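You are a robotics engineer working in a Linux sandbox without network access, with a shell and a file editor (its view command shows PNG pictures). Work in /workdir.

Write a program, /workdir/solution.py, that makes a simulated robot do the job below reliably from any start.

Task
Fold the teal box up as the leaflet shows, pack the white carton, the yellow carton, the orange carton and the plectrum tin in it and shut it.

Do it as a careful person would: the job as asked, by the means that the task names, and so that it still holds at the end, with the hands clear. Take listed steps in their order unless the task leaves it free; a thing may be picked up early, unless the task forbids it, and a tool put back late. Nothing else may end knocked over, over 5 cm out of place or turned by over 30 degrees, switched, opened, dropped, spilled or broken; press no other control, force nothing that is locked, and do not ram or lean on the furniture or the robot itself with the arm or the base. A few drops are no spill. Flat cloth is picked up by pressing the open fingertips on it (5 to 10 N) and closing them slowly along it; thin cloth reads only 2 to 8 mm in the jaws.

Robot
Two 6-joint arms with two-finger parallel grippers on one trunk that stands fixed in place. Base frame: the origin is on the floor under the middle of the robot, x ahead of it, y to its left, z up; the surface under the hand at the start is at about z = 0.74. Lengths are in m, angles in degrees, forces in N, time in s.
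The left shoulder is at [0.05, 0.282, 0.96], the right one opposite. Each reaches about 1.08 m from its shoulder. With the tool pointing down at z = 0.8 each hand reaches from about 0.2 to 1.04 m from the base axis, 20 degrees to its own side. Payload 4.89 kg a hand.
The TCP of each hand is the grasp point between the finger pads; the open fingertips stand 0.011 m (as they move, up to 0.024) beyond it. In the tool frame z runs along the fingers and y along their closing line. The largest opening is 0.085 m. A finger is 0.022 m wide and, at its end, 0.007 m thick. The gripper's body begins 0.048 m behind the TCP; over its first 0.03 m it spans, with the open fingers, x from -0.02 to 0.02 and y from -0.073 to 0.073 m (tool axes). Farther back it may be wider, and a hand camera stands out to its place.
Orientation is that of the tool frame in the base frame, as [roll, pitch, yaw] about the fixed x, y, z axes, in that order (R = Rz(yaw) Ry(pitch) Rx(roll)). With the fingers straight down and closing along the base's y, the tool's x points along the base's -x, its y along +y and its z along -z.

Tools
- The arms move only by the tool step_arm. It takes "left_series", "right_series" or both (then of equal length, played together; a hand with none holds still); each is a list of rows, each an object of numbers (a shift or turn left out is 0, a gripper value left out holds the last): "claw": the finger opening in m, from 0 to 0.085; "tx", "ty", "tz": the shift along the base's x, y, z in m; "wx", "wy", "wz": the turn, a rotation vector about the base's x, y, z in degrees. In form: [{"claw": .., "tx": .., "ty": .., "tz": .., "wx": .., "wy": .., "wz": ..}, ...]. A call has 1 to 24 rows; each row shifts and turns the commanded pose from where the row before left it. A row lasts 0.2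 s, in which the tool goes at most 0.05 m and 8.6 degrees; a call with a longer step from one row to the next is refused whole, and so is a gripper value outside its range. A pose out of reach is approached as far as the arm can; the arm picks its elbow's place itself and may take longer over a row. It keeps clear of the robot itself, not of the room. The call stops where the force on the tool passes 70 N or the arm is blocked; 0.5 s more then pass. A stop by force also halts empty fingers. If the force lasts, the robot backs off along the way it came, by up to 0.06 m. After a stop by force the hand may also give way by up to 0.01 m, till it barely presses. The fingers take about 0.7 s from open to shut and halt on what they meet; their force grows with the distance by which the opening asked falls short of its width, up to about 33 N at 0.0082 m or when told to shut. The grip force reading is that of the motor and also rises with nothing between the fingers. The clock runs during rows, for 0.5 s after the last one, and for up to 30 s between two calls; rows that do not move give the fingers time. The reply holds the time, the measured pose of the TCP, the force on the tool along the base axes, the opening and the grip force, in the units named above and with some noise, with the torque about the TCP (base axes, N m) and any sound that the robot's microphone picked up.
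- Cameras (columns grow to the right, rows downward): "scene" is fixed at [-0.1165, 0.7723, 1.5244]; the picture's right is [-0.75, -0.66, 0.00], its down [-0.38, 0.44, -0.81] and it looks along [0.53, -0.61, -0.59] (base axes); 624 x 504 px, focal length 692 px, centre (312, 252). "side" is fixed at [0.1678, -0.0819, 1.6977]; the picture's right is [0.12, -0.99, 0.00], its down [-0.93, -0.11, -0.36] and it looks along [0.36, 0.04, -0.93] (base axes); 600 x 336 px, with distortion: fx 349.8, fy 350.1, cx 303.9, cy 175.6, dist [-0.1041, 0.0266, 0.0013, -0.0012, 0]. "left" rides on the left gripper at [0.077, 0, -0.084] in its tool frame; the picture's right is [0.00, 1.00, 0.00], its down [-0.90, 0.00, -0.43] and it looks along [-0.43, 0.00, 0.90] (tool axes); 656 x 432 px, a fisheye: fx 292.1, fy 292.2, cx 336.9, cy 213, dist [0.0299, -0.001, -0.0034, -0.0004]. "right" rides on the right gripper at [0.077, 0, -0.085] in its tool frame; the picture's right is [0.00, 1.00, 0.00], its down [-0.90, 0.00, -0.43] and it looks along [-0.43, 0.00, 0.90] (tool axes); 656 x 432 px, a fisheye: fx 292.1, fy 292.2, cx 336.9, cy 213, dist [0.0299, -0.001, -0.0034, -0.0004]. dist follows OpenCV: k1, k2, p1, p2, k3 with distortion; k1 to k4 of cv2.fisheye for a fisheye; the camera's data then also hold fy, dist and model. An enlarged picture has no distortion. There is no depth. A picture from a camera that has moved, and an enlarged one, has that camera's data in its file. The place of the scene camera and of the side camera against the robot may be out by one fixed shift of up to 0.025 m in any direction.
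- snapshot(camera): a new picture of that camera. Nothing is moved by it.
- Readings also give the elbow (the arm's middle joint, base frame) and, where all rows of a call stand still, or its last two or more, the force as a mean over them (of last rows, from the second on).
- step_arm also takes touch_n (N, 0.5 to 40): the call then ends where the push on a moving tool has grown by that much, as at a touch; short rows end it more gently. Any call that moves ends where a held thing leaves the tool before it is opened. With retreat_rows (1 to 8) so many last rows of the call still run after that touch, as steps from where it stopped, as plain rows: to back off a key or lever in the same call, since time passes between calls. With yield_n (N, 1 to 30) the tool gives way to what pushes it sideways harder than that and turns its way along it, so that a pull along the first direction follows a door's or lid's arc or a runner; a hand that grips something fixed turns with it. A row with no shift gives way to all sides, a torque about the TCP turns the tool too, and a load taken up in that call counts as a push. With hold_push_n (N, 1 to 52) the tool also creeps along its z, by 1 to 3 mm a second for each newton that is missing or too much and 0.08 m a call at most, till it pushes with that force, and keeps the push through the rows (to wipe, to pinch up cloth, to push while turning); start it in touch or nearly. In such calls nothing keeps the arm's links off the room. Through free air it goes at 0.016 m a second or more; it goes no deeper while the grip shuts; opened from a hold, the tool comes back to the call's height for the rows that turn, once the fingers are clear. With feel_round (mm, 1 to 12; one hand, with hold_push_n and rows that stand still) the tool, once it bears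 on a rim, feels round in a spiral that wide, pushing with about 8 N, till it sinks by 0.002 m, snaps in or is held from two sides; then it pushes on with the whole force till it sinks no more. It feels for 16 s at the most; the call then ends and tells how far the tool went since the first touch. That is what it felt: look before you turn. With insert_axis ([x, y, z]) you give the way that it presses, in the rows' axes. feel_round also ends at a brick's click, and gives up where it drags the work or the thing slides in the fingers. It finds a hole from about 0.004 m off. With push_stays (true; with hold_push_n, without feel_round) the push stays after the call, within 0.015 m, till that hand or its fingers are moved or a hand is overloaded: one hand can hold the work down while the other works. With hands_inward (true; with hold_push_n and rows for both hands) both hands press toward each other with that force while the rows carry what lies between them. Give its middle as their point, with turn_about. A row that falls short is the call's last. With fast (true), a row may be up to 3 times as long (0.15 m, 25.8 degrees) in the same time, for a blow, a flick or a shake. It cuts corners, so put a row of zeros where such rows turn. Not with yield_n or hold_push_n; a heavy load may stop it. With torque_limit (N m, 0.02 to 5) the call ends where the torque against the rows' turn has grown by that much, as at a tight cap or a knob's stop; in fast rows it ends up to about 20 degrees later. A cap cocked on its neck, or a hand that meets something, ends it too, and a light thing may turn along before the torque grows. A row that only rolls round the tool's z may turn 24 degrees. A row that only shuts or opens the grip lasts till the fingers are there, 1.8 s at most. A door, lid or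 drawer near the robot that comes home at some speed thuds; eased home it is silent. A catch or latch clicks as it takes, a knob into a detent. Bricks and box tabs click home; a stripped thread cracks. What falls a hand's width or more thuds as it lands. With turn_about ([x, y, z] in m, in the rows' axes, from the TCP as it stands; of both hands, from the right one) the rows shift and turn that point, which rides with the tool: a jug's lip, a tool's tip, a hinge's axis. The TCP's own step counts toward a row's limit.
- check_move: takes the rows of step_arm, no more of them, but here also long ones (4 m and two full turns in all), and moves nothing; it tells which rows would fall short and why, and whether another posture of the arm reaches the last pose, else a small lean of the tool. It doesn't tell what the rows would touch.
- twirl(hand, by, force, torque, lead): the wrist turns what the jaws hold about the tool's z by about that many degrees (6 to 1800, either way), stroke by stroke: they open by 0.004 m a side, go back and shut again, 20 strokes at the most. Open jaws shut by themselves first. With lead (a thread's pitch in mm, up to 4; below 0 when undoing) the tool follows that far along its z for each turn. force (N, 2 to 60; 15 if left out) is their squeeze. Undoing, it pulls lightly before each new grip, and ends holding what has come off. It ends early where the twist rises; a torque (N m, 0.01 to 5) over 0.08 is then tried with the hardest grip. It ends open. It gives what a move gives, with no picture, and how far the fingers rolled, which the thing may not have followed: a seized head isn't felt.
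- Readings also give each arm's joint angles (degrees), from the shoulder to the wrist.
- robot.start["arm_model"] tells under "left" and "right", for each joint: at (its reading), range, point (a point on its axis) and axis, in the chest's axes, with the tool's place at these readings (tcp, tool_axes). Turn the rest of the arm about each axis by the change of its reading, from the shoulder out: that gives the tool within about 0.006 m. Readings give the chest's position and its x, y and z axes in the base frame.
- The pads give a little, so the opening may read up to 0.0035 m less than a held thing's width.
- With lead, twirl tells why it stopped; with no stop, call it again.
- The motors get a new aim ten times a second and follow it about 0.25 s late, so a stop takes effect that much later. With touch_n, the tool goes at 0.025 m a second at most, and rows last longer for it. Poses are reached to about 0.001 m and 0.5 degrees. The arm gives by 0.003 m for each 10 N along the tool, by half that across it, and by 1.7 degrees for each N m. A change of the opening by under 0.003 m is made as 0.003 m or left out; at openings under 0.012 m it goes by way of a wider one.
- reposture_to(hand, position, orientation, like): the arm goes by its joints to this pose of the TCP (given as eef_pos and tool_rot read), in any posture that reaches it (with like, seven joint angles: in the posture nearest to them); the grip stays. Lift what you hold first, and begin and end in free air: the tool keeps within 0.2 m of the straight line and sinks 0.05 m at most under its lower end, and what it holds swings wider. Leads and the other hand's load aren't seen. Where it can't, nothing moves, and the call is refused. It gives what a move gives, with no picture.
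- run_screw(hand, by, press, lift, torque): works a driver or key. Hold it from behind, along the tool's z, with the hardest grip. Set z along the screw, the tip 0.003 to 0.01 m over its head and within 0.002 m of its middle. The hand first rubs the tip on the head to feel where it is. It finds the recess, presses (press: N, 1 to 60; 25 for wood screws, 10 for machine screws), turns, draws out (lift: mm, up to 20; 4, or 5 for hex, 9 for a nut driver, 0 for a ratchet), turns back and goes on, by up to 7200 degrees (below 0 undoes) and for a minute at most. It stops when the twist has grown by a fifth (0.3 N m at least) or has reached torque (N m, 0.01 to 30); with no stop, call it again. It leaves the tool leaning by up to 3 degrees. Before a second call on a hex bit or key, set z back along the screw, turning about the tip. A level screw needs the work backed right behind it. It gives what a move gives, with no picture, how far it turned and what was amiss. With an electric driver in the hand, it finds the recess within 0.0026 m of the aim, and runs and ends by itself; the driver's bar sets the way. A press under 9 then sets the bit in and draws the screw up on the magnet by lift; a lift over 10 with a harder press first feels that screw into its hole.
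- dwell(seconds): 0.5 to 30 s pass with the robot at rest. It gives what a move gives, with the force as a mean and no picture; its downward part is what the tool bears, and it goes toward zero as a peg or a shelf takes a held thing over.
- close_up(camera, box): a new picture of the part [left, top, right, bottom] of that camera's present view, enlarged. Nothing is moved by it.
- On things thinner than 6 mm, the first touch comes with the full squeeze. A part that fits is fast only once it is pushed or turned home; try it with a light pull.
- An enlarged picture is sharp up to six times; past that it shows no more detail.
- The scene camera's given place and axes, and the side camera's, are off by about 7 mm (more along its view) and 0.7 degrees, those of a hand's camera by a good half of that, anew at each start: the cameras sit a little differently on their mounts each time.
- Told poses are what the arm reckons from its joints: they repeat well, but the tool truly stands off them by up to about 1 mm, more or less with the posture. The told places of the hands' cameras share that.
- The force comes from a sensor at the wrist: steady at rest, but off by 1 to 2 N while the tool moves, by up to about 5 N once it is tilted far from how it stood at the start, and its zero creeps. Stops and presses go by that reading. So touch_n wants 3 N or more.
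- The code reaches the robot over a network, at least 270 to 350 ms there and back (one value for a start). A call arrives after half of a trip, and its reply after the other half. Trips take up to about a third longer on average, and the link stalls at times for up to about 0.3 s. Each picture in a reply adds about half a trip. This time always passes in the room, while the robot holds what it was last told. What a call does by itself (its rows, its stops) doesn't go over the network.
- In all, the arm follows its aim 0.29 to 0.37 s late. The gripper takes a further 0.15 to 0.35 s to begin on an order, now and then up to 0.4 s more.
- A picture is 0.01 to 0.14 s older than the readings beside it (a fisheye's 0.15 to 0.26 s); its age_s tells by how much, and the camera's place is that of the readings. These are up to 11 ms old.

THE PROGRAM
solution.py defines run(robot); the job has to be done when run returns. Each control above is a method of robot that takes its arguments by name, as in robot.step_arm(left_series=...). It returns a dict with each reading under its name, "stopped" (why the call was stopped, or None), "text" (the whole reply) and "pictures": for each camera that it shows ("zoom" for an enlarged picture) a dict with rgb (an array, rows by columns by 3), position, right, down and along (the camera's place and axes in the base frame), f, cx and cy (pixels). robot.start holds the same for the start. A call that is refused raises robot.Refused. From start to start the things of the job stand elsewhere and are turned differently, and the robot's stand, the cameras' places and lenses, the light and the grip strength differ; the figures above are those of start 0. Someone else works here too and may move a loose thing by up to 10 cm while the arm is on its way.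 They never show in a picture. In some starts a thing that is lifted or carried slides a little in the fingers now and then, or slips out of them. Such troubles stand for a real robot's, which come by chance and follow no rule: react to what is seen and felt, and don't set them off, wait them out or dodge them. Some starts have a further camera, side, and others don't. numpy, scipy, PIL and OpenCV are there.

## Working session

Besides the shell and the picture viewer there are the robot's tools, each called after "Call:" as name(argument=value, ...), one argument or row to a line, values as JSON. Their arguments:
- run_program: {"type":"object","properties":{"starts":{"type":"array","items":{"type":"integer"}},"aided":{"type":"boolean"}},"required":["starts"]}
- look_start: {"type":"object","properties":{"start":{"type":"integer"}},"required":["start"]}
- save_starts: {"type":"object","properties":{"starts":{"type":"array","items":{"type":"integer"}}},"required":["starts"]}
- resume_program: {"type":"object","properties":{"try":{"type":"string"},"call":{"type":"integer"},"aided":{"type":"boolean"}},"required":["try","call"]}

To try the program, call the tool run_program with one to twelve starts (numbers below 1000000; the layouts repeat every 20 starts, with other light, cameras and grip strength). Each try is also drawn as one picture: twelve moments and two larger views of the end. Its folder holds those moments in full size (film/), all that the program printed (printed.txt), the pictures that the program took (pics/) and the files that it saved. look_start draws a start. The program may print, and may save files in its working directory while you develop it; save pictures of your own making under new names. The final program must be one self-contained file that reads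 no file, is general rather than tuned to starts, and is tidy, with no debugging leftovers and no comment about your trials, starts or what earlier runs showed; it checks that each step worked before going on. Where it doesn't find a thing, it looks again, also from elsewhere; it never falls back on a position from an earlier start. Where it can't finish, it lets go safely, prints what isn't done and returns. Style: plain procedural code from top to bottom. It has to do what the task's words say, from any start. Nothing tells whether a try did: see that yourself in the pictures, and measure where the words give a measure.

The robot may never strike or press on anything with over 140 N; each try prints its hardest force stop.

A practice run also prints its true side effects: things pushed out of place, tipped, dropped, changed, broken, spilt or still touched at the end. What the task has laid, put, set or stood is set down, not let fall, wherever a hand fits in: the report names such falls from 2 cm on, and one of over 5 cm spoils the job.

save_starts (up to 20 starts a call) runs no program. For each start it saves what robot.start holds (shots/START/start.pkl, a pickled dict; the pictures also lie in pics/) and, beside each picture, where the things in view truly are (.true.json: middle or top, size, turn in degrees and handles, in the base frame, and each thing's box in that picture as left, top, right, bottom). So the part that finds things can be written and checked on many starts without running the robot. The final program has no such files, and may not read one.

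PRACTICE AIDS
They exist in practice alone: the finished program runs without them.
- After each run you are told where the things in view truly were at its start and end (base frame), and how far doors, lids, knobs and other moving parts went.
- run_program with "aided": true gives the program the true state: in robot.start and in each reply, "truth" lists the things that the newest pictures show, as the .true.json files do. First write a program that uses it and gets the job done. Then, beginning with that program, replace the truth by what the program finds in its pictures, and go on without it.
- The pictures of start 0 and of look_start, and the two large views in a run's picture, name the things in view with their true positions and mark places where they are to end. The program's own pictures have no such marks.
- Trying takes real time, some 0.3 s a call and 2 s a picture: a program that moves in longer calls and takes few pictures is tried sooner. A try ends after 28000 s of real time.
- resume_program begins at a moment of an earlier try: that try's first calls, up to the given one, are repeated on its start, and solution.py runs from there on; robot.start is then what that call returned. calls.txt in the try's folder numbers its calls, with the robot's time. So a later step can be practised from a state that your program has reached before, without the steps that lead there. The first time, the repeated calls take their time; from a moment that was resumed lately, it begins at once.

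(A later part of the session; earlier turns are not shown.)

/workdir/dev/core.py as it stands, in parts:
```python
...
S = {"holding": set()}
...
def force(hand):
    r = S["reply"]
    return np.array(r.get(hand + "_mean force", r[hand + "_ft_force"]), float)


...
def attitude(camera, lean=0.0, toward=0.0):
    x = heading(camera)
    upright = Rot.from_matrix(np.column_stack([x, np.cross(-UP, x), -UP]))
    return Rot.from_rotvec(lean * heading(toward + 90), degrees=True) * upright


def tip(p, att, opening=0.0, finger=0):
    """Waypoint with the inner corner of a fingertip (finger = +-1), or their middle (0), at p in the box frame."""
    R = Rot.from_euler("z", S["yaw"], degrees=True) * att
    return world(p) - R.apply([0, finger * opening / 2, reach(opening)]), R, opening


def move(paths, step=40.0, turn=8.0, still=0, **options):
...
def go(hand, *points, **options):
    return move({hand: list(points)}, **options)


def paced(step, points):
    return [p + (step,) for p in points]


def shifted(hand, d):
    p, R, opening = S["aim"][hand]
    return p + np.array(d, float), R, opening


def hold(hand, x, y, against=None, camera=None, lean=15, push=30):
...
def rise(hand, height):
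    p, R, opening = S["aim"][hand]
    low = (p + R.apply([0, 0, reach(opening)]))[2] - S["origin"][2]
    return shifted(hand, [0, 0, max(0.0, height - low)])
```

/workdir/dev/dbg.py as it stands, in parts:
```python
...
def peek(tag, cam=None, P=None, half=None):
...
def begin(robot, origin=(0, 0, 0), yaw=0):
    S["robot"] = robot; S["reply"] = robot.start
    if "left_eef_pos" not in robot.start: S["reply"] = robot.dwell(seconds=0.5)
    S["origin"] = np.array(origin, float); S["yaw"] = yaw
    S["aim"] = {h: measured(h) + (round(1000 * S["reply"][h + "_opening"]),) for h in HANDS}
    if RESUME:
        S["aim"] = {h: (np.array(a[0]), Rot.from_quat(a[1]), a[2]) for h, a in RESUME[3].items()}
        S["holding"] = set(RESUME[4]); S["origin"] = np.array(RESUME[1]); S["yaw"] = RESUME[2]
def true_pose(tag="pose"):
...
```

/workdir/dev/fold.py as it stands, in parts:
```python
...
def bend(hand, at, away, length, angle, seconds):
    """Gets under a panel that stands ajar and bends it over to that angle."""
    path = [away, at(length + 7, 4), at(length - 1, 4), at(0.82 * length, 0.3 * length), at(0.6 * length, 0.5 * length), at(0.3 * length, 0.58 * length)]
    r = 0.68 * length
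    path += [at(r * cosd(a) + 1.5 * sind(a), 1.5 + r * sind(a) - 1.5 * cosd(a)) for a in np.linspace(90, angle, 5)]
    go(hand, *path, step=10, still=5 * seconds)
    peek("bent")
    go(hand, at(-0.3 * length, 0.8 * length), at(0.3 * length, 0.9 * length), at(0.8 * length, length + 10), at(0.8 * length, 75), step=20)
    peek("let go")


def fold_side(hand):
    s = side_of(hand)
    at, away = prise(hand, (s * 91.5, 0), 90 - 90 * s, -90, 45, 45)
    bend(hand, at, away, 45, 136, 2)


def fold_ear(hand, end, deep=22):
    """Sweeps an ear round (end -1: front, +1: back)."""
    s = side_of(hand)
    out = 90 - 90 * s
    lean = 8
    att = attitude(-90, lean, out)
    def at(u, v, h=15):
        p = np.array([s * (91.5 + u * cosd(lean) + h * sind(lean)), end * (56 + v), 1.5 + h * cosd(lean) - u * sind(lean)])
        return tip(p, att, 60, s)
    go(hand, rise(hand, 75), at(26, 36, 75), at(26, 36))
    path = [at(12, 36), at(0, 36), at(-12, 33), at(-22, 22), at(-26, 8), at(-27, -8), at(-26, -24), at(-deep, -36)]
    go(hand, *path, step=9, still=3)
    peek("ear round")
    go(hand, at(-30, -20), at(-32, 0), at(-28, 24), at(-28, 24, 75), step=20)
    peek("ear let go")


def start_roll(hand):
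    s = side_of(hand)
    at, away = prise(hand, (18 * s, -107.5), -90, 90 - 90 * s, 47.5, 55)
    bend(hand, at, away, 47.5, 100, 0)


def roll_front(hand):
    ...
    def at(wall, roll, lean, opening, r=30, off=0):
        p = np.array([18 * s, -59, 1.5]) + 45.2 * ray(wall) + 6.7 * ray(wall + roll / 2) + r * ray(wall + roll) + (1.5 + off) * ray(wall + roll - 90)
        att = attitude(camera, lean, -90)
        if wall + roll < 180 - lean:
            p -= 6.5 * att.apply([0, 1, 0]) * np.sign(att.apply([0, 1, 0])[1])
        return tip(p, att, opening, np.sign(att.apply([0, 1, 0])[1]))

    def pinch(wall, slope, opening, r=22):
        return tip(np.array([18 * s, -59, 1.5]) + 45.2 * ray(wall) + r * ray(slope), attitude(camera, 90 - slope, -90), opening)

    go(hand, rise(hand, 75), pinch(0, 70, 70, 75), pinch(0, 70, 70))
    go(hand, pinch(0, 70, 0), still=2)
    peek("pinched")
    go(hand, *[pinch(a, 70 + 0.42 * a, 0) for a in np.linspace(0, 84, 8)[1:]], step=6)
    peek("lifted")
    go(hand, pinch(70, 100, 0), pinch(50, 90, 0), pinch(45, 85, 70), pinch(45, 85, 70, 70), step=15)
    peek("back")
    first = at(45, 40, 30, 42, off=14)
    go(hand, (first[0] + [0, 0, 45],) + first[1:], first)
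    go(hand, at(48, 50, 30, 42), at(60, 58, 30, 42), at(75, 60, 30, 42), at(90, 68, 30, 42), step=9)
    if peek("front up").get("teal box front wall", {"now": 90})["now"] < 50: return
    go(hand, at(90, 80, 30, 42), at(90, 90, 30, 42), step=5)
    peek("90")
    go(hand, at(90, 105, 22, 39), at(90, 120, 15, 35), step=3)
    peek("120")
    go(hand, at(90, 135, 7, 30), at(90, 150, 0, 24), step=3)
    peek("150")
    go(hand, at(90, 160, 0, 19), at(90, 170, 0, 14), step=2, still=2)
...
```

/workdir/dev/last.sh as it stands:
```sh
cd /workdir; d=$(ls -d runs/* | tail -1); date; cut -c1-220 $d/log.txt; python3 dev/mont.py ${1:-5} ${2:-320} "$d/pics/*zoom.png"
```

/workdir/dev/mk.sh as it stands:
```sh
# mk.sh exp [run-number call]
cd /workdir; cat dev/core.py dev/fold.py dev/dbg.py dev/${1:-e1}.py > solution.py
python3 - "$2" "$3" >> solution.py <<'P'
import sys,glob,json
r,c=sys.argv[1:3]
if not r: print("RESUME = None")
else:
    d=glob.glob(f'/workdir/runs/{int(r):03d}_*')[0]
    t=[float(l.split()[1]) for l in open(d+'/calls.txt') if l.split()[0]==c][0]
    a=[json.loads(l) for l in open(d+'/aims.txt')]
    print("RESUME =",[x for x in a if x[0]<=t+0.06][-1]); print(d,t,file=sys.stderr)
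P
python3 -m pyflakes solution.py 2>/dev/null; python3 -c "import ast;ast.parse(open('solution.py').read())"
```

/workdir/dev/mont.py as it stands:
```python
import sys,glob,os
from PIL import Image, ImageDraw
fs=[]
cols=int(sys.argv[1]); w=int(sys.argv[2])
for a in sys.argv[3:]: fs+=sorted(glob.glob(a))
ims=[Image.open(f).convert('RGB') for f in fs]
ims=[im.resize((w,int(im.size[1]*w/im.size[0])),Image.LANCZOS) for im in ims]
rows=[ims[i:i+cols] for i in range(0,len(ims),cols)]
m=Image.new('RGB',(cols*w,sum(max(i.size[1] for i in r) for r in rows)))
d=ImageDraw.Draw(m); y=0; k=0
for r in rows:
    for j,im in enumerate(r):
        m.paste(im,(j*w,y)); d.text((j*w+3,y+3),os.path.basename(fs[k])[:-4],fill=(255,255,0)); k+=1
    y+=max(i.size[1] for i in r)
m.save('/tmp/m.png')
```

View /tmp/m.png

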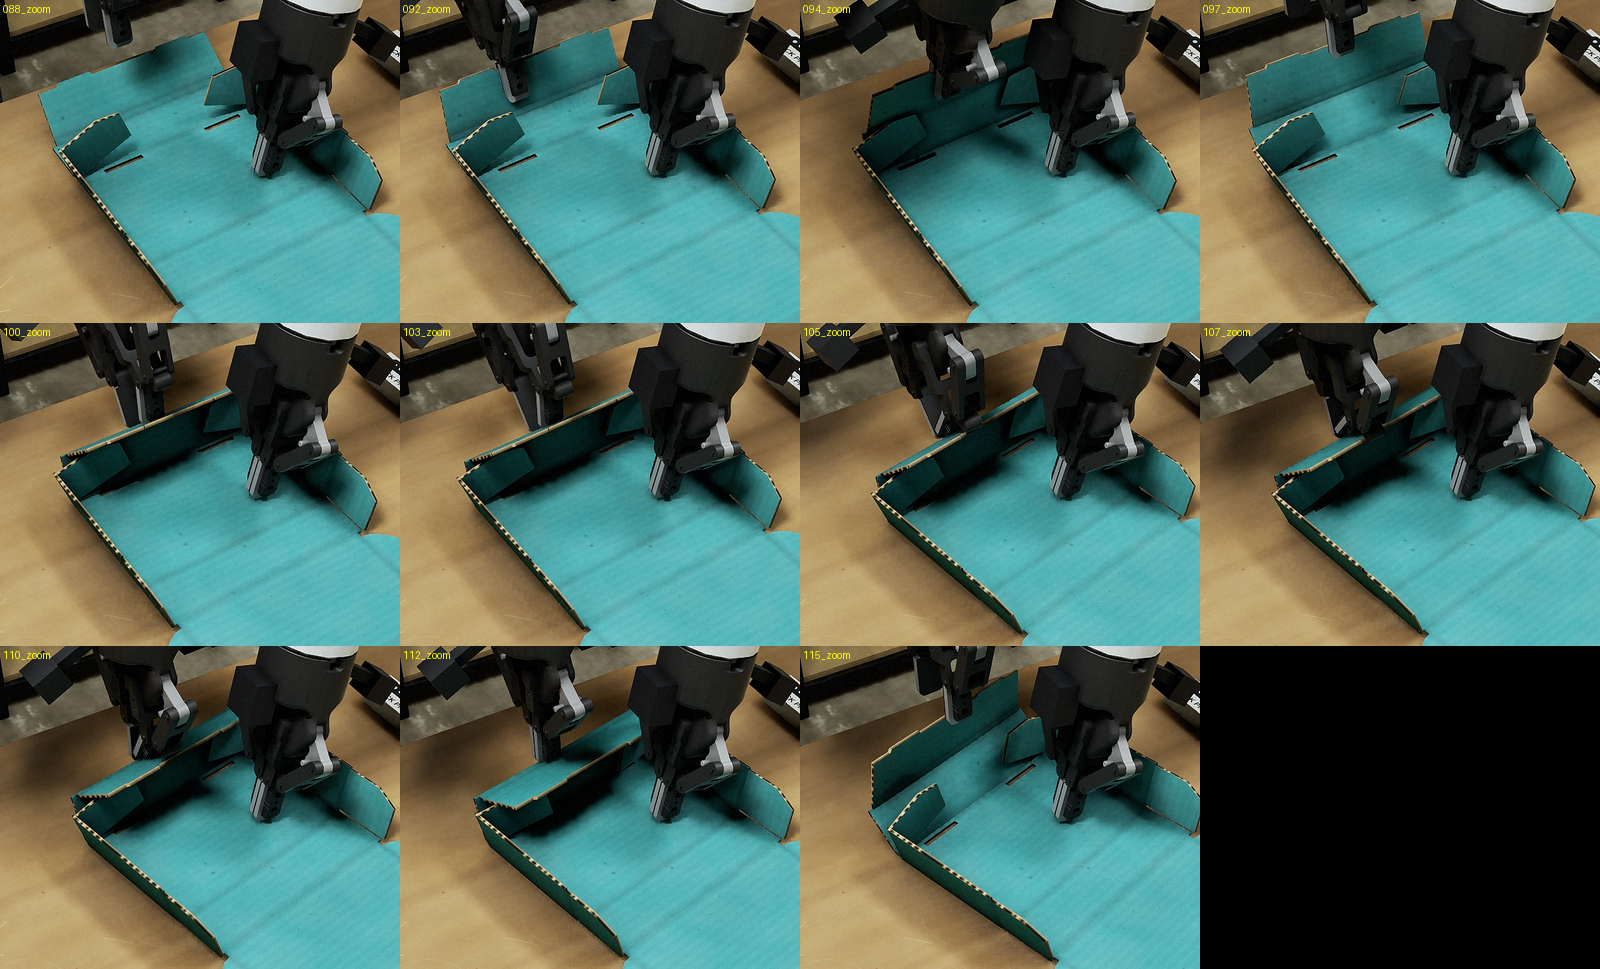

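```bash
cd /workdir; for d in runs/01[2-6]_*; do echo == $d; cat $d/log.txt $d/printed.txt 2>/dev/null | cut -c1-190 | grep -i -E "side|RS=|LS=" | tail -14; done
```

```text
== runs/012_start14
<a> ([0.545, 0.08, 0.741], -90.0, 0) {'right side': 8.4}
<a> ([0.545, 0.08, 0.741], -90.0, 0) {'right side': 10.3}
<a> ([0.545, 0.08, 0.741], -90.0, 0) {'right side': 11.9}
<a> ([0.546, 0.08, 0.741], -90.0, 0) {'right side': 3.4}
<a> ([0.546, 0.08, 0.741], -90.0, 0) {'right side': 7.1}
<a> ([0.546, 0.08, 0.741], -90.0, 0) {'right side': 11.5}
<a> ([0.546, 0.08, 0.741], -90.0, 0) {'right side': 14.7}
<a> ([0.546, 0.08, 0.741], -90.0, 0) {'right side': 18.4}
== runs/013_start14
== runs/014_start14
<a> ([0.546, 0.081, 0.741], -90.0, 0) {'right side': 38.8}
<a> ([0.547, 0.081, 0.741], -90.0, 0) {'right side': 52.9}
<a> ([0.547, 0.081, 0.741], -90.0, 0) {'right side': 25.8}
<a> ([0.547, 0.08, 0.741], -90.0, 0) {'right side': 21.6}
<a> ([0.547, 0.08, 0.741], -90.0, 0) {'right side': 21.6}
<a> ([0.547, 0.08, 0.741], -90.0, 0) {'right side': 21.6}
<a> ([0.547, 0.08, 0.741], -90.0, 0) {'right side': 21.6}
<a> ([0.547, 0.08, 0.741], -90.0, 0) {'right side': 21.6}
<a> ([0.547, 0.08, 0.741], -90.0, 0) {'right side': 21.6}
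<a> ([0.547, 0.08, 0.741], -90.0, 0) {'right side': 21.6}
<a> ([0.547, 0.08, 0.741], -90.0, 0) {'right side': 21.6}
<a> ([0.547, 0.08, 0.741], -90.0, 0) {'right side': 21.6}
<a> ([0.547, 0.08, 0.741], -90.0, 0) {'right side': 21.6}
== runs/015_start14
<a> ([0.547, 0.081, 0.741], -90.0, 0) {'right side': 65.5}
<a> ([0.547, 0.081, 0.741], -90.0, 0) {'right side': 84.8}
<a> ([0.547, 0.08, 0.741], -90.0, 0) {'right side': 48.3}
<a> ([0.547, 0.08, 0.741], -90.0, 0) {'right side': 109.3}
<a> ([0.547, 0.08, 0.741], -90.0, 0) {'right side': 61.2}
<a> ([0.547, 0.08, 0.741], -90.0, 0) {'right side': 127.3}
<a> ([0.547, 0.08, 0.741], -90.0, 0) {'right side': 74.1}
<a> ([0.547, 0.08, 0.741], -90.0, 0) {'right side': 138.0, 'right back ear': -7.4, 'right front ear': -7.4}
<a> ([0.547, 0.08, 0.741], -90.0, 0) {'right side': 92.5, 'right back ear': -1.3, 'right front ear': -1.2}
<a> ([0.547, 0.08, 0.741], -90.0, 0) {'right side': 92.6, 'right back ear': -1.3, 'right front ear': -1.2}
== runs/016_start14
<rel> ([0.547, 0.08, 0.741], -90.0, 0) {'right side': 69.6}
<> ([0.547, 0.08, 0.741], -90.0, 0) {'right side': 131.8}
<rel> ([0.547, 0.08, 0.741], -90.0, 0) {'right side': 78.5}
<rel> ([0.547, 0.08, 0.741], -90.0, 0) {'right side': 78.5}
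<> ([0.547, 0.08, 0.741], -90.0, 0) {'right side': 140.4, 'right back ear': -12.3, 'right front ear': -12.3}
<rel> ([0.547, 0.08, 0.741], -90.0, 0) {'right side': 81.5, 'right back ear': -1.3, 'right front ear': -1.3}
<> ([0.547, 0.08, 0.741], -90.0, 0) {'right side': 147.1, 'right back ear': -28.7, 'right front ear': -28.7}
<rel> ([0.547, 0.08, 0.741], -90.0, 0) {'right side': 85.0, 'right back ear': -11.5, 'right front ear': -11.5}
<> ([0.547, 0.081, 0.741], -90.0, 0) {'right side': 158.8, 'right back ear': -71.6, 'right front ear': -71.6}
<rel> ([0.547, 0.081, 0.741], -90.0, 0) {'right side': 85.9, 'right back ear': -35.8, 'right front ear': -35.7}
<later> ([0.547, 0.08, 0.741], -90.0, 0) {'right side': 85.9, 'right back ear': -35.8, 'right front ear': -35.7}
```

```bash
cd /workdir; cat runs/015_start14/log.txt runs/015_start14/printed.txt 2>/dev/null| cut -c1-200 | tail -14; sed -n '/^def run/,$p' runs/015_start14/solution.py; echo; cat runs/016_start14/log.txt runs/016_start14/printed.txt 2>/dev/null| cut -c1-200 | tail -24; sed -n '/^def run/,$p' runs/016_start14/solution.py
```

```text
[u-0.008] t=88.9 | r tip [547.   16.5 766.9] err [ 0.1 -0.3  0.2] F [0.85, -4.54, 0.26] o 0.0404
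<a> ([0.547, 0.08, 0.741], -90.0, 0) {'right side': 109.3}
[rel] t=93.0 | r tip [547.  -10.4 767.2] err [0.1 0.7 0.5] F [0.62, -0.21, 0.8] o 0.04
<a> ([0.547, 0.08, 0.741], -90.0, 0) {'right side': 61.2}
[u-0.018] t=97.5 | r tip [547.   26.1 767.4] err [ 0.1 -0.7  0.7] F [0.72, -4.21, 1.26] o 0.0404
<a> ([0.547, 0.08, 0.741], -90.0, 0) {'right side': 127.3}
[rel] t=101.7 | r tip [547.   -0.6 766.9] err [0.1 0.5 0.2] F [0.9, 0.06, 0.68] o 0.04
<a> ([0.547, 0.08, 0.741], -90.0, 0) {'right side': 74.1}
[u-0.028] t=106.2 | r tip [546.9  35.1 767.9] err [-0.1 -1.6  1.2] F [1.61, -6.59, 2.82] o 0.0408
<a> ([0.547, 0.08, 0.741], -90.0, 0) {'right side': 138.0, 'right back ear': -7.4, 'right front ear': -7.4}
[rel] t=110.3 | r tip [546.7   8.8 766.8] err [-0.2 -0.1  0.1] F [0.23, -0.5, 0.33] o 0.04
<a> ([0.547, 0.08, 0.741], -90.0, 0) {'right side': 92.5, 'right back ear': -1.3, 'right front ear': -1.2}
[later] t=133.3 | r tip [546.8   8.7 766.8] err [-0.1 -0.2  0.1] F [0.79, -0.72, 0.28] o 0.04
<a> ([0.547, 0.08, 0.741], -90.0, 0) {'right side': 92.6, 'right back ear': -1.3, 'right front ear': -1.2}
def run(robot):
    init(robot)
    C = np.array([0.547, 0.0805, 0.74])
    RR = tool(0, 12, -90); off = (0, -0.020, 0.0225); z0 = 0.0009
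    def P(u, z): return at(C + [0, -0.0915 - u, z], RR, off)
    def look(tag):
        take(robot.dwell(seconds=0.5)); show(tag, ["right"]); zoom("scene", C + [0, -0.08, 0.02], 0.08, "a")
    play({"right": [P(0.052, 0.030), P(0.05, 0.006), P(0.044, 0.006), P(0.036, 0.016), P(0.026, 0.022), P(0.015, 0.024)]}, step=0.004); look("65")
    for u in (0.0015, -0.008, -0.018, -0.028):
        play({"right": [P(u, 0.024)]}, step=0.006); look(f"u{u}")
        play({"right": [P(u + 0.028, 0.024)]}, step=0.006); look("rel")
    robot.dwell(seconds=20); look("later")

<rel> ([0.547, 0.08, 0.741], -90.0, 0) {'right side': 69.6}
[127] t=105.1 | r tip [547.6  27.9 766. ] err [ 0.5  1.  -0.7] F [0.88, -3.84, 1.5] o 0.0404
<> ([0.547, 0.08, 0.741], -90.0, 0) {'right side': 131.8}
[127 later] t=136.5 | r tip [547.6  28.1 766. ] err [ 0.5  1.1 -0.7] F [1.07, -3.42, 1.6] o 0.0404
<rel> ([0.547, 0.08, 0.741], -90.0, 0) {'right side': 78.5}
<rel> ([0.547, 0.08, 0.741], -90.0, 0) {'right side': 78.5}
[fold] t=157.4 | r tip [547.5  36.4 767.1] err [ 0.5 -0.4  0.4] F [0.21, -9.47, 4.35] o 0.0408
<> ([0.547, 0.08, 0.741], -90.0, 0) {'right side': 140.4, 'right back ear': -12.3, 'right front ear': -12.3}
<rel> ([0.547, 0.08, 0.741], -90.0, 0) {'right side': 81.5, 'right back ear': -1.3, 'right front ear': -1.3}
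[fold] t=167.7 | r tip [548.   38.6 763.4] err [ 0.9 -2.   2.7] F [0.0, -17.64, 9.04] o 0.0415
<> ([0.547, 0.08, 0.741], -90.0, 0) {'right side': 147.1, 'right back ear': -28.7, 'right front ear': -28.7}
<rel> ([0.547, 0.08, 0.741], -90.0, 0) {'right side': 85.0, 'right back ear': -11.5, 'right front ear': -11.5}
[fold] t=178.8 | r tip [548.2  43.1 757.4] err [ 1.1 -0.5  2.7] F [-0.51, -16.78, 12.5] o 0.0413
<> ([0.547, 0.081, 0.741], -90.0, 0) {'right side': 158.8, 'right back ear': -71.6, 'right front ear': -71.6}
<rel> ([0.547, 0.081, 0.741], -90.0, 0) {'right side': 85.9, 'right back ear': -35.8, 'right front ear': -35.7}
<later> ([0.547, 0.08, 0.741], -90.0, 0) {'right side': 85.9, 'right back ear': -35.8, 'right front ear': -35.7}
def run(robot):
    init(robot)
    C = np.array([0.547, 0.0805, 0.74])
    RR = tool(0, 12, -90); off = (0, -0.020, 0.0225); z0 = 0.0009
    def P(u, z): return at(C + [0, -0.0915 - u, z], RR, off)
    def look(tag):
        zoom("scene", C + [0, -0.08, 0.02], 0.08, tag)
    def rel_():
        play({"right": [P(0.0, 0.024), P(0.04, 0.024)]}, step=0.006); look("rel")
    rel_()
    play({"right": [P(-0.018, 0.024)]}, step=0.008, still=3); show("127", ["right"]); look("")
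    take(robot.dwell(seconds=30)); show("127 later", ["right"])
    rel_()
    for i in range(4):
        play({"right": [P(-0.018, 0.024), P(0.01, 0.024)]}, step=0.012)
    rel_()
    for u, z in ((-0.028, 0.024), (-0.032, 0.018), (-0.035, 0.012)):
        play({"right": [P(-0.018, 0.024), P(u, z)]}, step=0.006, still=3); show("fold", ["right"]); look("")
        play({"right": [P(-0.018, 0.024)]}, step=0.006)
        rel_()
    robot.dwell(seconds=30); look("later")
```

```bash
cd /workdir; python3 - <<'E'
s=open('/workdir/dev/fold.py').read()
s=s.replace("bend(hand, at, away, 45, 136, 2)","bend(hand, at, away, 45, 149, 4)")
s=s.replace("    r = 0.68 * length\n","    r = 0.72 * length\n")
s=s.replace('''    lean = 8
    att = attitude(-90, lean, out)
    def at(u, v, h=15):''','''    lean = 0
    att = attitude(-90, lean, out)
    def at(u, v, h=11):''')
s=s.replace("go(hand, rise(hand, 75), at(26, 36, 75), at(26, 36))","go(hand, rise(hand, 75), at(30, 36, 75), at(30, 36))")
s=s.replace("(18 * s,","(15 * s,").replace("[18 * s,","[15 * s,")
s=s.replace("np.linspace(0, 84, 8)[1:]","np.linspace(0, 78, 7)[1:]").replace("pinch(70, 100, 0), pinch(50, 90, 0), pinch(45, 85, 70)","pinch(62, 96, 0), pinch(45, 85, 0), pinch(45, 85, 70)")
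a=s.index('    go(hand, at(48, 50'); 
s=s[:a]+'''    stages = [[at(48, 50, 30, 42), at(60, 58, 30, 42), at(75, 60, 30, 42), at(90, 62, 30, 42)],
              [at(90, 76, 30, 42), at(90, 90, 30, 42)],
              [at(90, 105, 22, 39), at(90, 120, 15, 35)],
              [at(90, 135, 7, 30), at(90, 150, 0, 24)],
              [at(90, 160, 0, 19), at(90, 170, 0, 14)],
              [at(90, 180, 0, 0, off=-4.8)]]
    for i, stage in enumerate(stages):
        go(hand, *stage, step=9 if i == 0 else 3, still=2)
        peek(f"stage {i}")
        if np.linalg.norm(force(hand)) > 25:
            return
    p, R, o = S["aim"][hand]
    go(hand, (p, R, 40), still=4)
    go(hand, rise(hand, 75))
    peek("free")
'''
open('/workdir/dev/fold.py','w').write(s)
E
cat > dev/e1.py <<'E'
def run(robot):
    begin(robot, [545, 79.3, 740], -90.3)
    move({"left": [tip([-20, 10, 120], attitude(180, 15, 180))], "right": [tip([150, 30, 120], attitude(-90, 9, 0), 36)]})
    go("left", tip([0, 0, 15], attitude(180, 15, 180)), *paced(5, [tip([0, 0, 4], attitude(180, 15, 180))]))
    go("left", S["aim"]["left"], shifted("left", [32, 0, 0]), step=8, hold_push_n=10, insert_axis=[0, 0, -1])
    S["aim"]["left"] = shifted("left", [0, 0, -3]); S["holding"].add("left")
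    true_pose()
    hold("left", -35, 0, 0)
    fold_side("right")
    go("left", rise("left", 75), tip([-150, 0, 80], attitude(-90, 9, 180), 36))
    hold("right", 35, 0, 180)
    true_pose()
    fold_side("left")
    fold_ear("left", -1)
    go("right", rise("right", 75), tip([130, -80, 80], attitude(-90, 0, 0), 60))
    hold("left", -35, 0)
    true_pose()
    fold_ear("right", -1)
    hold("left", -42, -88, -90, -90, 22)
    start_roll("right")
    hold("left", -48, 20, -90)
    true_pose()
    roll_front("right")
E
sh dev/mk.sh e1
```

```text
(no output)
```

Call:
run_program(
  starts=[14],
  aided=true,
)

```text
start 14: the program ran to its end; ended at 172 s after 74 calls; force stops 0; side effects: po box is still touched; po box roll is still touched; po box inner is still touched; picture: runs/024_start14/film.png
truly, at the start (base frame, m): teal box middle [0.545, 0.079, 0.741], turned -90.0 degrees; white carton middle [0.551, 0.324, 0.75], turned 2.0 degrees; teal box inside top [0.546, 0.079, 0.743], turned -90.0 degrees; yellow carton middle [0.644, 0.361, 0.75], turned -96.0 degrees; orange carton middle [0.617, -0.242, 0.75], turned 21.0 degrees; plectrum tin middle [0.573, -0.141, 0.748], turned -16.0 degrees; teal box left side middle [0.545, 0.194, 0.741], turned to 0.0 degrees (shut 90.0, open 0.0); teal box left back ear middle [0.626, 0.193, 0.741], turned to 0.0 degrees (shut 90.0, open 0.0); teal box left front ear middle [0.461, 0.194, 0.741], turned to -0.0 degrees (shut 90.0, open 0.0); teal box left lid wing middle [0.706, 0.182, 0.741], turned to 0.0 degrees (shut 90.0, open 0.0); teal box right back ear middle [0.625, -0.035, 0.741], turned to 0.0 degrees (shut 90.0, open 0.0); teal box right lid wing middle [0.705, -0.025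, 0.741], turned to 0.0 degrees (shut 90.0, open 0.0); teal box right side middle [0.544, -0.035, 0.741], turned to 0.0 degrees (shut 90.0, open 0.0); teal box back wall middle [0.626, 0.079, 0.741], turned to -0.0 degrees (shut 90.0, open 0.0); teal box front wall middle [0.463, 0.08, 0.741], turned to -0.0 degrees (shut 90.0, open 0.0); teal box right front ear middle [0.46, -0.034, 0.741], turned to -0.0 degrees (shut 90.0, open 0.0)
truly, at the end (base frame, m): teal box middle [0.582, 0.088, 0.741], turned -83.0 degrees; white carton middle [0.551, 0.324, 0.75], turned 2.0 degrees; teal box inside top [0.584, 0.088, 0.743], turned -83.0 degrees; yellow carton middle [0.644, 0.361, 0.75], turned -96.0 degrees; orange carton middle [0.617, -0.242, 0.75], turned 21.0 degrees; plectrum tin middle [0.573, -0.141, 0.748], turned -16.0 degrees; teal box inner wall middle [0.531, 0.082, 0.806], turned to -0.3 degrees (shut 90.0, open 0.0); teal box wall top middle [0.514, 0.079, 0.787], turned to 58.8 degrees (shut 90.0, open 0.0); teal box front wall middle [0.518, 0.08, 0.763], turned to 74.6 degrees (shut 90.0, open 0.0); teal box left side middle [0.57, 0.183, 0.764], turned to 78.7 degrees (shut 90.0, open 0.0); teal box right front ear middle [0.533, 0.013, 0.769], turned to 85.6 degrees (shut 90.0, open 0.0); teal box left front ear middle [0.516, 0.148, 0.769], turned to 85.6 degrees (shut 90.0, open 0.0); teal box left back ear middle [0.651, 0.193, 0.763], turned to -0.6 degrees (shut 90.0, open 0.0); teal box back wall middle [0.663, 0.098, 0.742], turned to 0.0 degrees (shut 90.0, open 0.0); teal box right side middle [0.594, -0.007, 0.764], turned to 78.3 degrees (shut 90.0, open 0.0); teal box lid middle [0.739, 0.108, 0.742], turned to -0.0 degrees (shut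 90.0, open 0.0)
truly, parts that move: teal box left side turns from 90 (shut) to 0 (open) degrees: 0 at the start, 0 to 140.4 on the way, 78.7 at the end; teal box left back ear turns from 90 (shut) to 0 (open) degrees: 0 at the start, -12.5 to 0 on the way, -0.6 at the end; teal box left front ear turns from 90 (shut) to 0 (open) degrees: -0 at the start, -12.6 to 154.6 on the way, 85.6 at the end; teal box left lid wing turns from 90 (shut) to 0 (open) degrees: 0 at the start, 0 to 0 on the way, 0 at the end; teal box right back ear turns from 90 (shut) to 0 (open) degrees: 0 at the start, -13.4 to 0 on the way, -0.6 at the end; teal box right lid wing turns from 90 (shut) to 0 (open) degrees: 0 at the start, 0 to 0 on the way, 0 at the end; teal box right side turns from 90 (shut) to 0 (open) degrees: 0 at the start, 0 to 140.8 on the way, 78.3 at the end; teal box back wall turns from 90 (shut) to 0 (open) degrees: -0 at the start, -0 to -0 on the way, 0 at the end
```

```bash
cd /workdir; sh dev/last.sh 6 270 | cut -c1-150
```

```text
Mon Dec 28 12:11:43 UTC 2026
t=3.3 l tip [-19.6   9.1 119.8] err [ 0.5 -0.8 -0.2] F [-0.7  0.5  0.1] o 0.0 r tip [150.4  29.4 120.5] err [ 0.4 -0.6  0.5] F [0.4 0.6 0.8] o 36.4 
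t=5.6 l tip [-0.2 -0.8  6.1] err [-0.2 -0.8  2.1] F [-0.7 -1.4  5. ] o 0.0 
t=7.6 l tip [-0.2 30.5  6. ] err [ 0.  -1.4  2. ] F [-1.4 -3.6  9.4] o 0.0 
  <pose> ([0.571, 0.078, 0.741], -91.0, 0) 
t=9.7 l tip [-1.4  4.7 76.8] err [ 0.   0.  -0.4] F [0. 0. 0.] o 0.0 
t=12.2 l tip [-35.1   0.5   6.1] err [-0.1  0.5 -0.2] F [-0.1 -0.1  1.3] o 0.0 
t=14.2 l tip [-35.3   0.5   5.4] err [-0.1  0.3 -0.8] F [-5.4 -3.6 23.3] o 0.0 
t=16.3 r tip [126.3  -0.5   9.4] err [ 0.5 -0.5  1.2] F [0.2 0.6 1.2] o 36.4 
t=18.3 r tip [125.8  -1.    4.2] err [0. 0. 0.] F [0.2 0.6 1. ] o 36.4 STOP stopped in row 4 (right hand): the force on the tool changed by as much as
t=20.4 r tip [117.1   0.6   4.3] err [5.1 0.7 0.7] F [12.9  0.7  2.9] o 37.6 
z0 0.3 r 38.0
t=23.3 r tip [105.6   0.9  33.2] err [4.7 0.9 1.7] F [12.8  0.4  6.7] o 37.9 
  <prised> ([0.571, 0.078, 0.741], -91.0, 0) RS=41.3
t=34.0 r tip [49.1  0.6 24.8] err [2.3 0.6 2.1] F [ 5.8 -1.2  7.1] o 36.7 
  <bent> ([0.571, 0.078, 0.741], -91.0, 0) RS=140.8 RBE=-13.4 RFE=-13.4
t=37.1 r tip [110.9  -0.1  77.2] err [ 1.2 -0.  -1. ] F [0.2 1.  0.4] o 36.4 
  <let go> ([0.571, 0.078, 0.741], -91.0, 0) RS=81.9 RBE=-0.6 RFE=-0.5
t=41.8 l tip [-149.9    0.7   81. ] err [ 0.   0.  -0.4] F [-0.3  0.6 -0.2] o 36.0 
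t=46.6 r tip [36.5  0.3  5.8] err [ 1.5  0.4 -0.5] F [-0.1  0.3  1.8] o 0.0 
t=48.6 r tip [36.3  0.4  5.1] err [ 1.2  0.4 -1.2] F [ 6.  -2.8 23.3] o 0.0 
  <pose> ([0.571, 0.078, 0.741], -91.0, 0) RS=81.9 RBE=-0.6 RFE=-0.5
t=51.1 l tip [-125.3   -0.5    7.9] err [ 0.4 -0.5 -0.3] F [-0.   0.4  0.3] o 36.0 
t=52.9 l tip [-125.4   -0.3    4.6] err [0. 0. 0.] F [-0.4  0.5  1.4] o 36.0 STOP stopped in row 4 (left hand): the force on the tool changed by as mu
t=55.0 l tip [-116.9   -0.3    4.5] err [-4.9 -0.3  0.5] F [-13.8  -0.6   1.9] o 37.6 
z0 0.7 r 38.0
t=57.9 l tip [-105.8   -0.    33.5] err [-4.8 -0.   1.6] F [-12.5  -1.9   5.6] o 37.6 
  <prised> ([0.571, 0.078, 0.741], -91.0, 0) LS=40.7 RS=81.9 RBE=-0.6 RFE=-0.5
t=68.4 l tip [-49.3   0.4  25.4] err [-2.4  0.4  2.7] F [-5.6 -2.7  6.4] o 36.7 
  <bent> ([0.571, 0.078, 0.741], -91.0, 0) LS=140.4 RS=81.9 LBE=-12.5 LFE=-12.6 RBE=-0.6 RFE=-0.5
t=71.7 l tip [-110.8    0.7   77.6] err [-1.1  0.6 -0.6] F [-0.6  0.4  0.6] o 36.0 
  <let go> ([0.571, 0.078, 0.741], -91.0, 0) RS=81.9 LS=81.9 RBE=-0.6 RFE=-0.5 LBE=-0.6 LFE=-0.6
t=74.5 l tip [-152.   -91.7   12.6] err [-0.5  0.3  0.1] F [-0.9  0.4  0.4] o 60.0 
t=79.4 l tip [-100.   -19.8   12.4] err [-0.5  0.2 -0.1] F [ 0.  -0.4  0.3] o 60.0 
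  <ear round> ([0.571, 0.078, 0.741], -91.0, 0) LFE=154.5 LS=79.6 RS=81.9 RBE=-0.6 RFE=-0.5 LBE=-0.6
t=82.9 l tip [-93.9 -80.2  76.5] err [-0.4 -0.2  0. ] F [-0.4  0.4 -0.4] o 60.0 
  <ear let go> ([0.571, 0.079, 0.741], -91.0, 0) RS=81.9 LFE=84.2 RBE=-0.6 RFE=-0.5 LS=79.4 LBE=-0.6
t=87.6 r tip [131.8 -79.7  79. ] err [ 0.   0.  -0.4] F [-0.4  0.1 -0.3] o 60.7 
t=92.3 l tip [-36.    0.6   6.7] err [-1.   0.5  0.4] F [0.2 0.5 0.3] o 0.0 
t=94.5 l tip [-35.9   0.5   5.5] err [-0.9  0.2 -0.8] F [-0.6 -2.  23. ] o 0.0 
  <pose> ([0.571, 0.079, 0.741], -91.0, 0) LS=79.4 LFE=84.2 RFE=-0.5 LBE=-0.6 RS=81.9 RBE=-0.6
t=97.0 r tip [151.3 -92.2  12.5] err [-0.1 -0.2 -0.2] F [ 0.2 -0.1  0.5] o 60.7 
t=101.9 r tip [ 99.4 -20.4  12.9] err [-0.  -0.4  0.2] F [-0.2 -0.2  0.4] o 60.7 
  <ear round> ([0.571, 0.079, 0.741], -91.0, 0) RFE=153.5 RS=79.3 LS=79.4 LFE=84.2 LBE=-0.6 RBE=-0.6
t=106.3 r tip [ 93.8 -79.9  75.8] err [ 0.4  0.1 -0.9] F [ 0.2  0.1 -0.1] o 60.7 
  <ear let go> ([0.571, 0.079, 0.741], -91.0, 0) LS=79.4 LFE=84.2 RFE=83.7 LBE=-0.6 RS=79.2 RBE=-0.6
t=108.6 l tip [-35.5  -2.2  74.9] err [ 0.   0.  -0.4] F [ 0.5  0.5 -0.6] o 0.0 
t=113.5 l tip [-42.1 -87.    7.2] err [-0.   0.9 -0.1] F [-0.9 -0.1  0.7] o 0.0 
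t=115.7 l tip [-42.2 -87.5   3.4] err [-0.4  0.2 -4. ] F [-1.1  1.9 20.5] o 0.0 
t=119.8 r tip [  15.1 -144.3    7.9] err [-0.1  0.  -0.3] F [-0.5 -0.3  0.1] o 36.7 
t=121.7 r tip [  15.3 -143.9    4.3] err [0. 0. 0.] F [-0.1 -0.1  0. ] o 36.7 STOP stopped in row 4 (right hand): the force on the tool changed by as 
t=123.8 r tip [  14.6 -134.7    4.1] err [-0.3 -4.1  0.4] F [  1.6 -12.    3.5] o 37.9 
t=125.1 r tip [  14.9 -133.9    4.1] err [-0.  -4.1  0.4] F [  2.3 -13.5   4.2] o 37.9 
z0 0.4 r 39.7
t=128.0 r tip [  15.1 -116.4   40.1] err [ 0.2 -3.4  2.7] F [  2.3 -12.4   7.4] o 37.9 
  <prised> ([0.572, 0.08, 0.742], -90.0, 0) LFE=84.2 IW=26.3 WT=25.0 RFE=83.7 LS=79.4 RS=79.2 LBE=-0.6 RBE=-0.6
t=133.6 r tip [ 14.3 -86.7  39. ] err [-0.7 -1.2  0.3] F [ 0.2 -4.8  0.1] o 37.2 
  <bent> ([0.572, 0.08, 0.742], -90.0, 0) LFE=84.2 IW=26.4 WT=66.9 RFE=83.7 LS=79.4 RS=79.2 LBE=-0.6 RBE=-0.6
t=136.5 r tip [  14.3 -127.8   78.5] err [-0.6  0.   0.3] F [-0.3 -0.1  0. ] o 36.7 
  <let go> ([0.574, 0.081, 0.742], -89.0, 0) LFE=84.2 WT=34.3 IW=11.1 LS=79.3 RFE=83.6 RS=79.2 LBE=-0.6 RBE=-0.6
t=138.8 l tip [-42.  -91.7  71.7] err [ 0.   0.  -0.4] F [-0.4  0.4 -0.5] o 0.0 
t=143.5 l tip [-47.8  19.7   6.5] err [ 0.2 -0.3  0.2] F [-0.1  0.8  0.4] o 0.0 
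t=145.5 l tip [-47.9  19.7   5.5] err [ 0.  -0.7 -0.8] F [-0.1  1.8 22.7] o 0.0 
  <pose> ([0.574, 0.082, 0.741], -89.0, 0) LS=79.3 LBE=-0.6 LFE=84.2 IW=11.1 WT=34.3 RFE=83.6 RS=79.2
t=148.3 r tip [  14.3 -111.6   22.9] err [-0.7  0.2  0.5] F [-0.3 -1.4  0.6] o 70.8 
t=150.7 r tip [  14.8 -112.7   22.6] err [-0.2 -1.   0.6] F [-0.8 -2.8 -0.1] o 2.9 
  <pinched> ([0.574, 0.082, 0.741], -89.0, 0) IW=15.5 WT=49.9 LS=79.3 FW=4.8 LBE=-0.6 LFE=84.2 RFE=83.6 RS=79.1
t=156.1 r tip [ 14.8 -64.2  64.8] err [-0.1 -0.5 -2.3] F [ 0.1 -1.8 -7.9] o 2.9 
  <lifted> ([0.574, 0.082, 0.742], -89.0, 0) IW=4.3 WT=19.3 LS=79.0 FW=79.6 LFE=87.0 LBE=-0.6 RFE=87.0 RS=78.7
t=159.6 r tip [ 14.5 -96.6 104.4] err [-0.4  0.5  1.1] F [-0.3 -0.3  0.1] o 70.3 
  <back> ([0.574, 0.082, 0.741], -89.0, 0) LS=79.0 IW=8.1 LBE=-0.6 LFE=84.2 WT=31.1 FW=39.7 RFE=83.7 RS=78.7
t=162.4 r tip [  14.3 -135.5   54.5] err [-0.6  0.3  0.2] F [-0.8 -1.5  0.3] o 42.4 
t=167.0 r tip [ 14.7 -52.7  60.4] err [-0.2 -4.3  2.8] F [  2.2 -17.    6.2] o 45.1 
  <stage 0> ([0.575, 0.083, 0.741], -88.0, 0) IW=11.0 WT=52.2 LS=78.8 FW=71.9 RFE=84.8 LBE=-0.6 LFE=85.0 RS=78.4
t=171.0 r tip [ 15.1 -50.3  49.2] err [ 0.4 -7.   6. ] F [  8.4 -27.7  21.1] o 48.4 
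  <stage 1> ([0.582, 0.088, 0.741], -83.0, 0) IW=-0.4 WT=58.8 FW=74.7 LS=78.7 RFE=85.6 LFE=85.7 LBE=-0.6 RS=78.3
```

View /tmp/m.png

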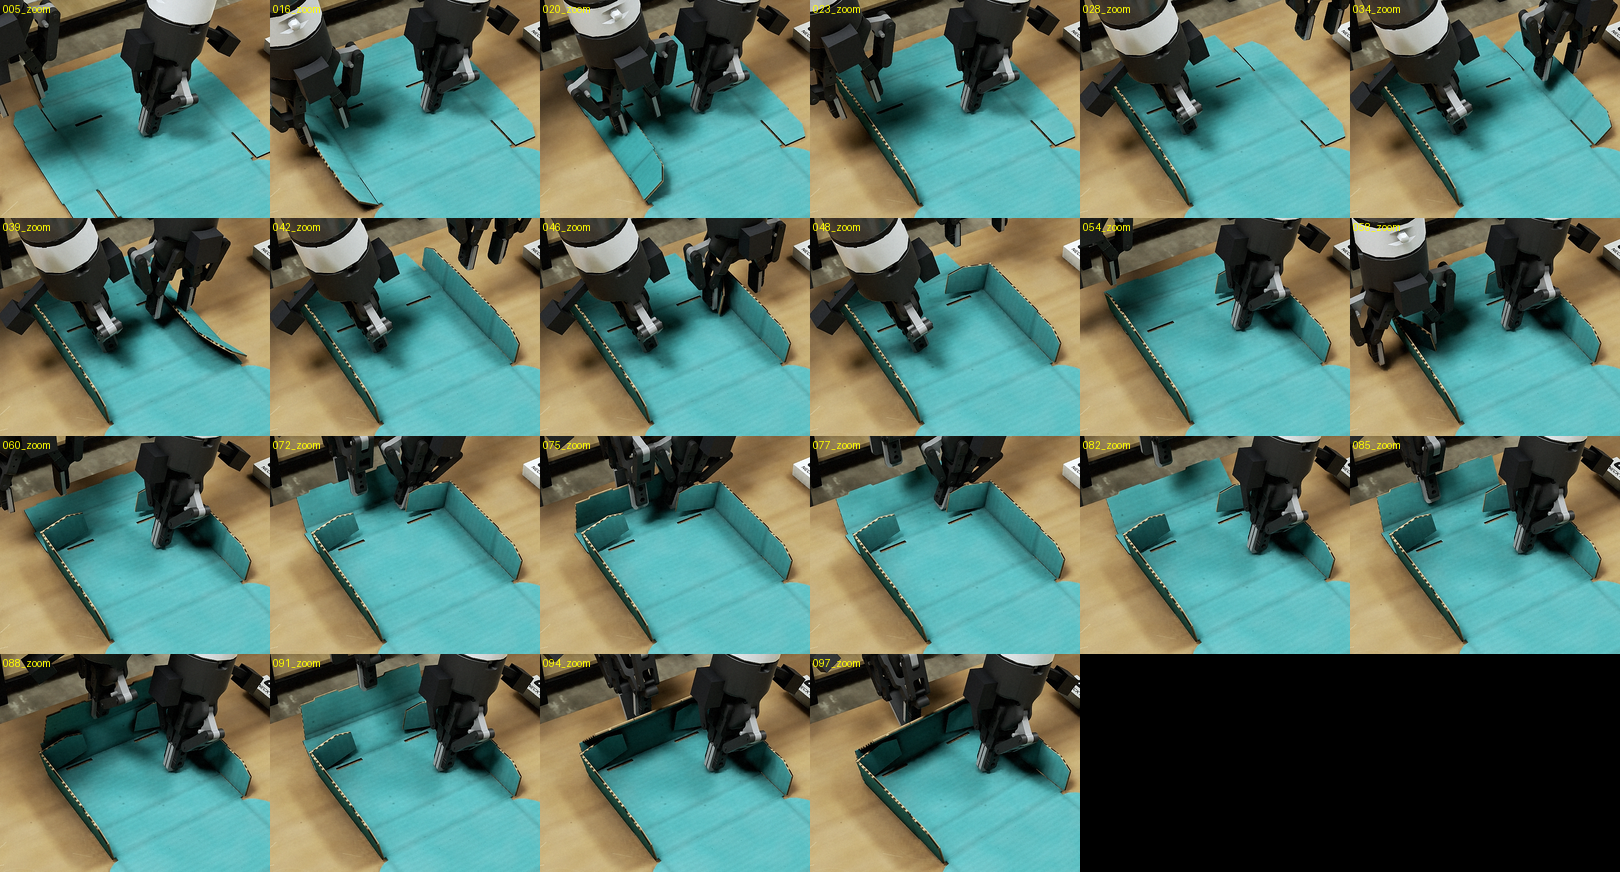

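```bash
cd /workdir; python3 dev/mont.py 2 700 runs/023_start14/pics/10[357]_zoom.png runs/024_start14/pics/097_zoom.png; ls runs/024_start14/pics | tail
```

```text
085_zoom.json
085_zoom.png
088_zoom.json
088_zoom.png
091_zoom.json
091_zoom.png
094_zoom.json
094_zoom.png
097_zoom.json
097_zoom.png
```

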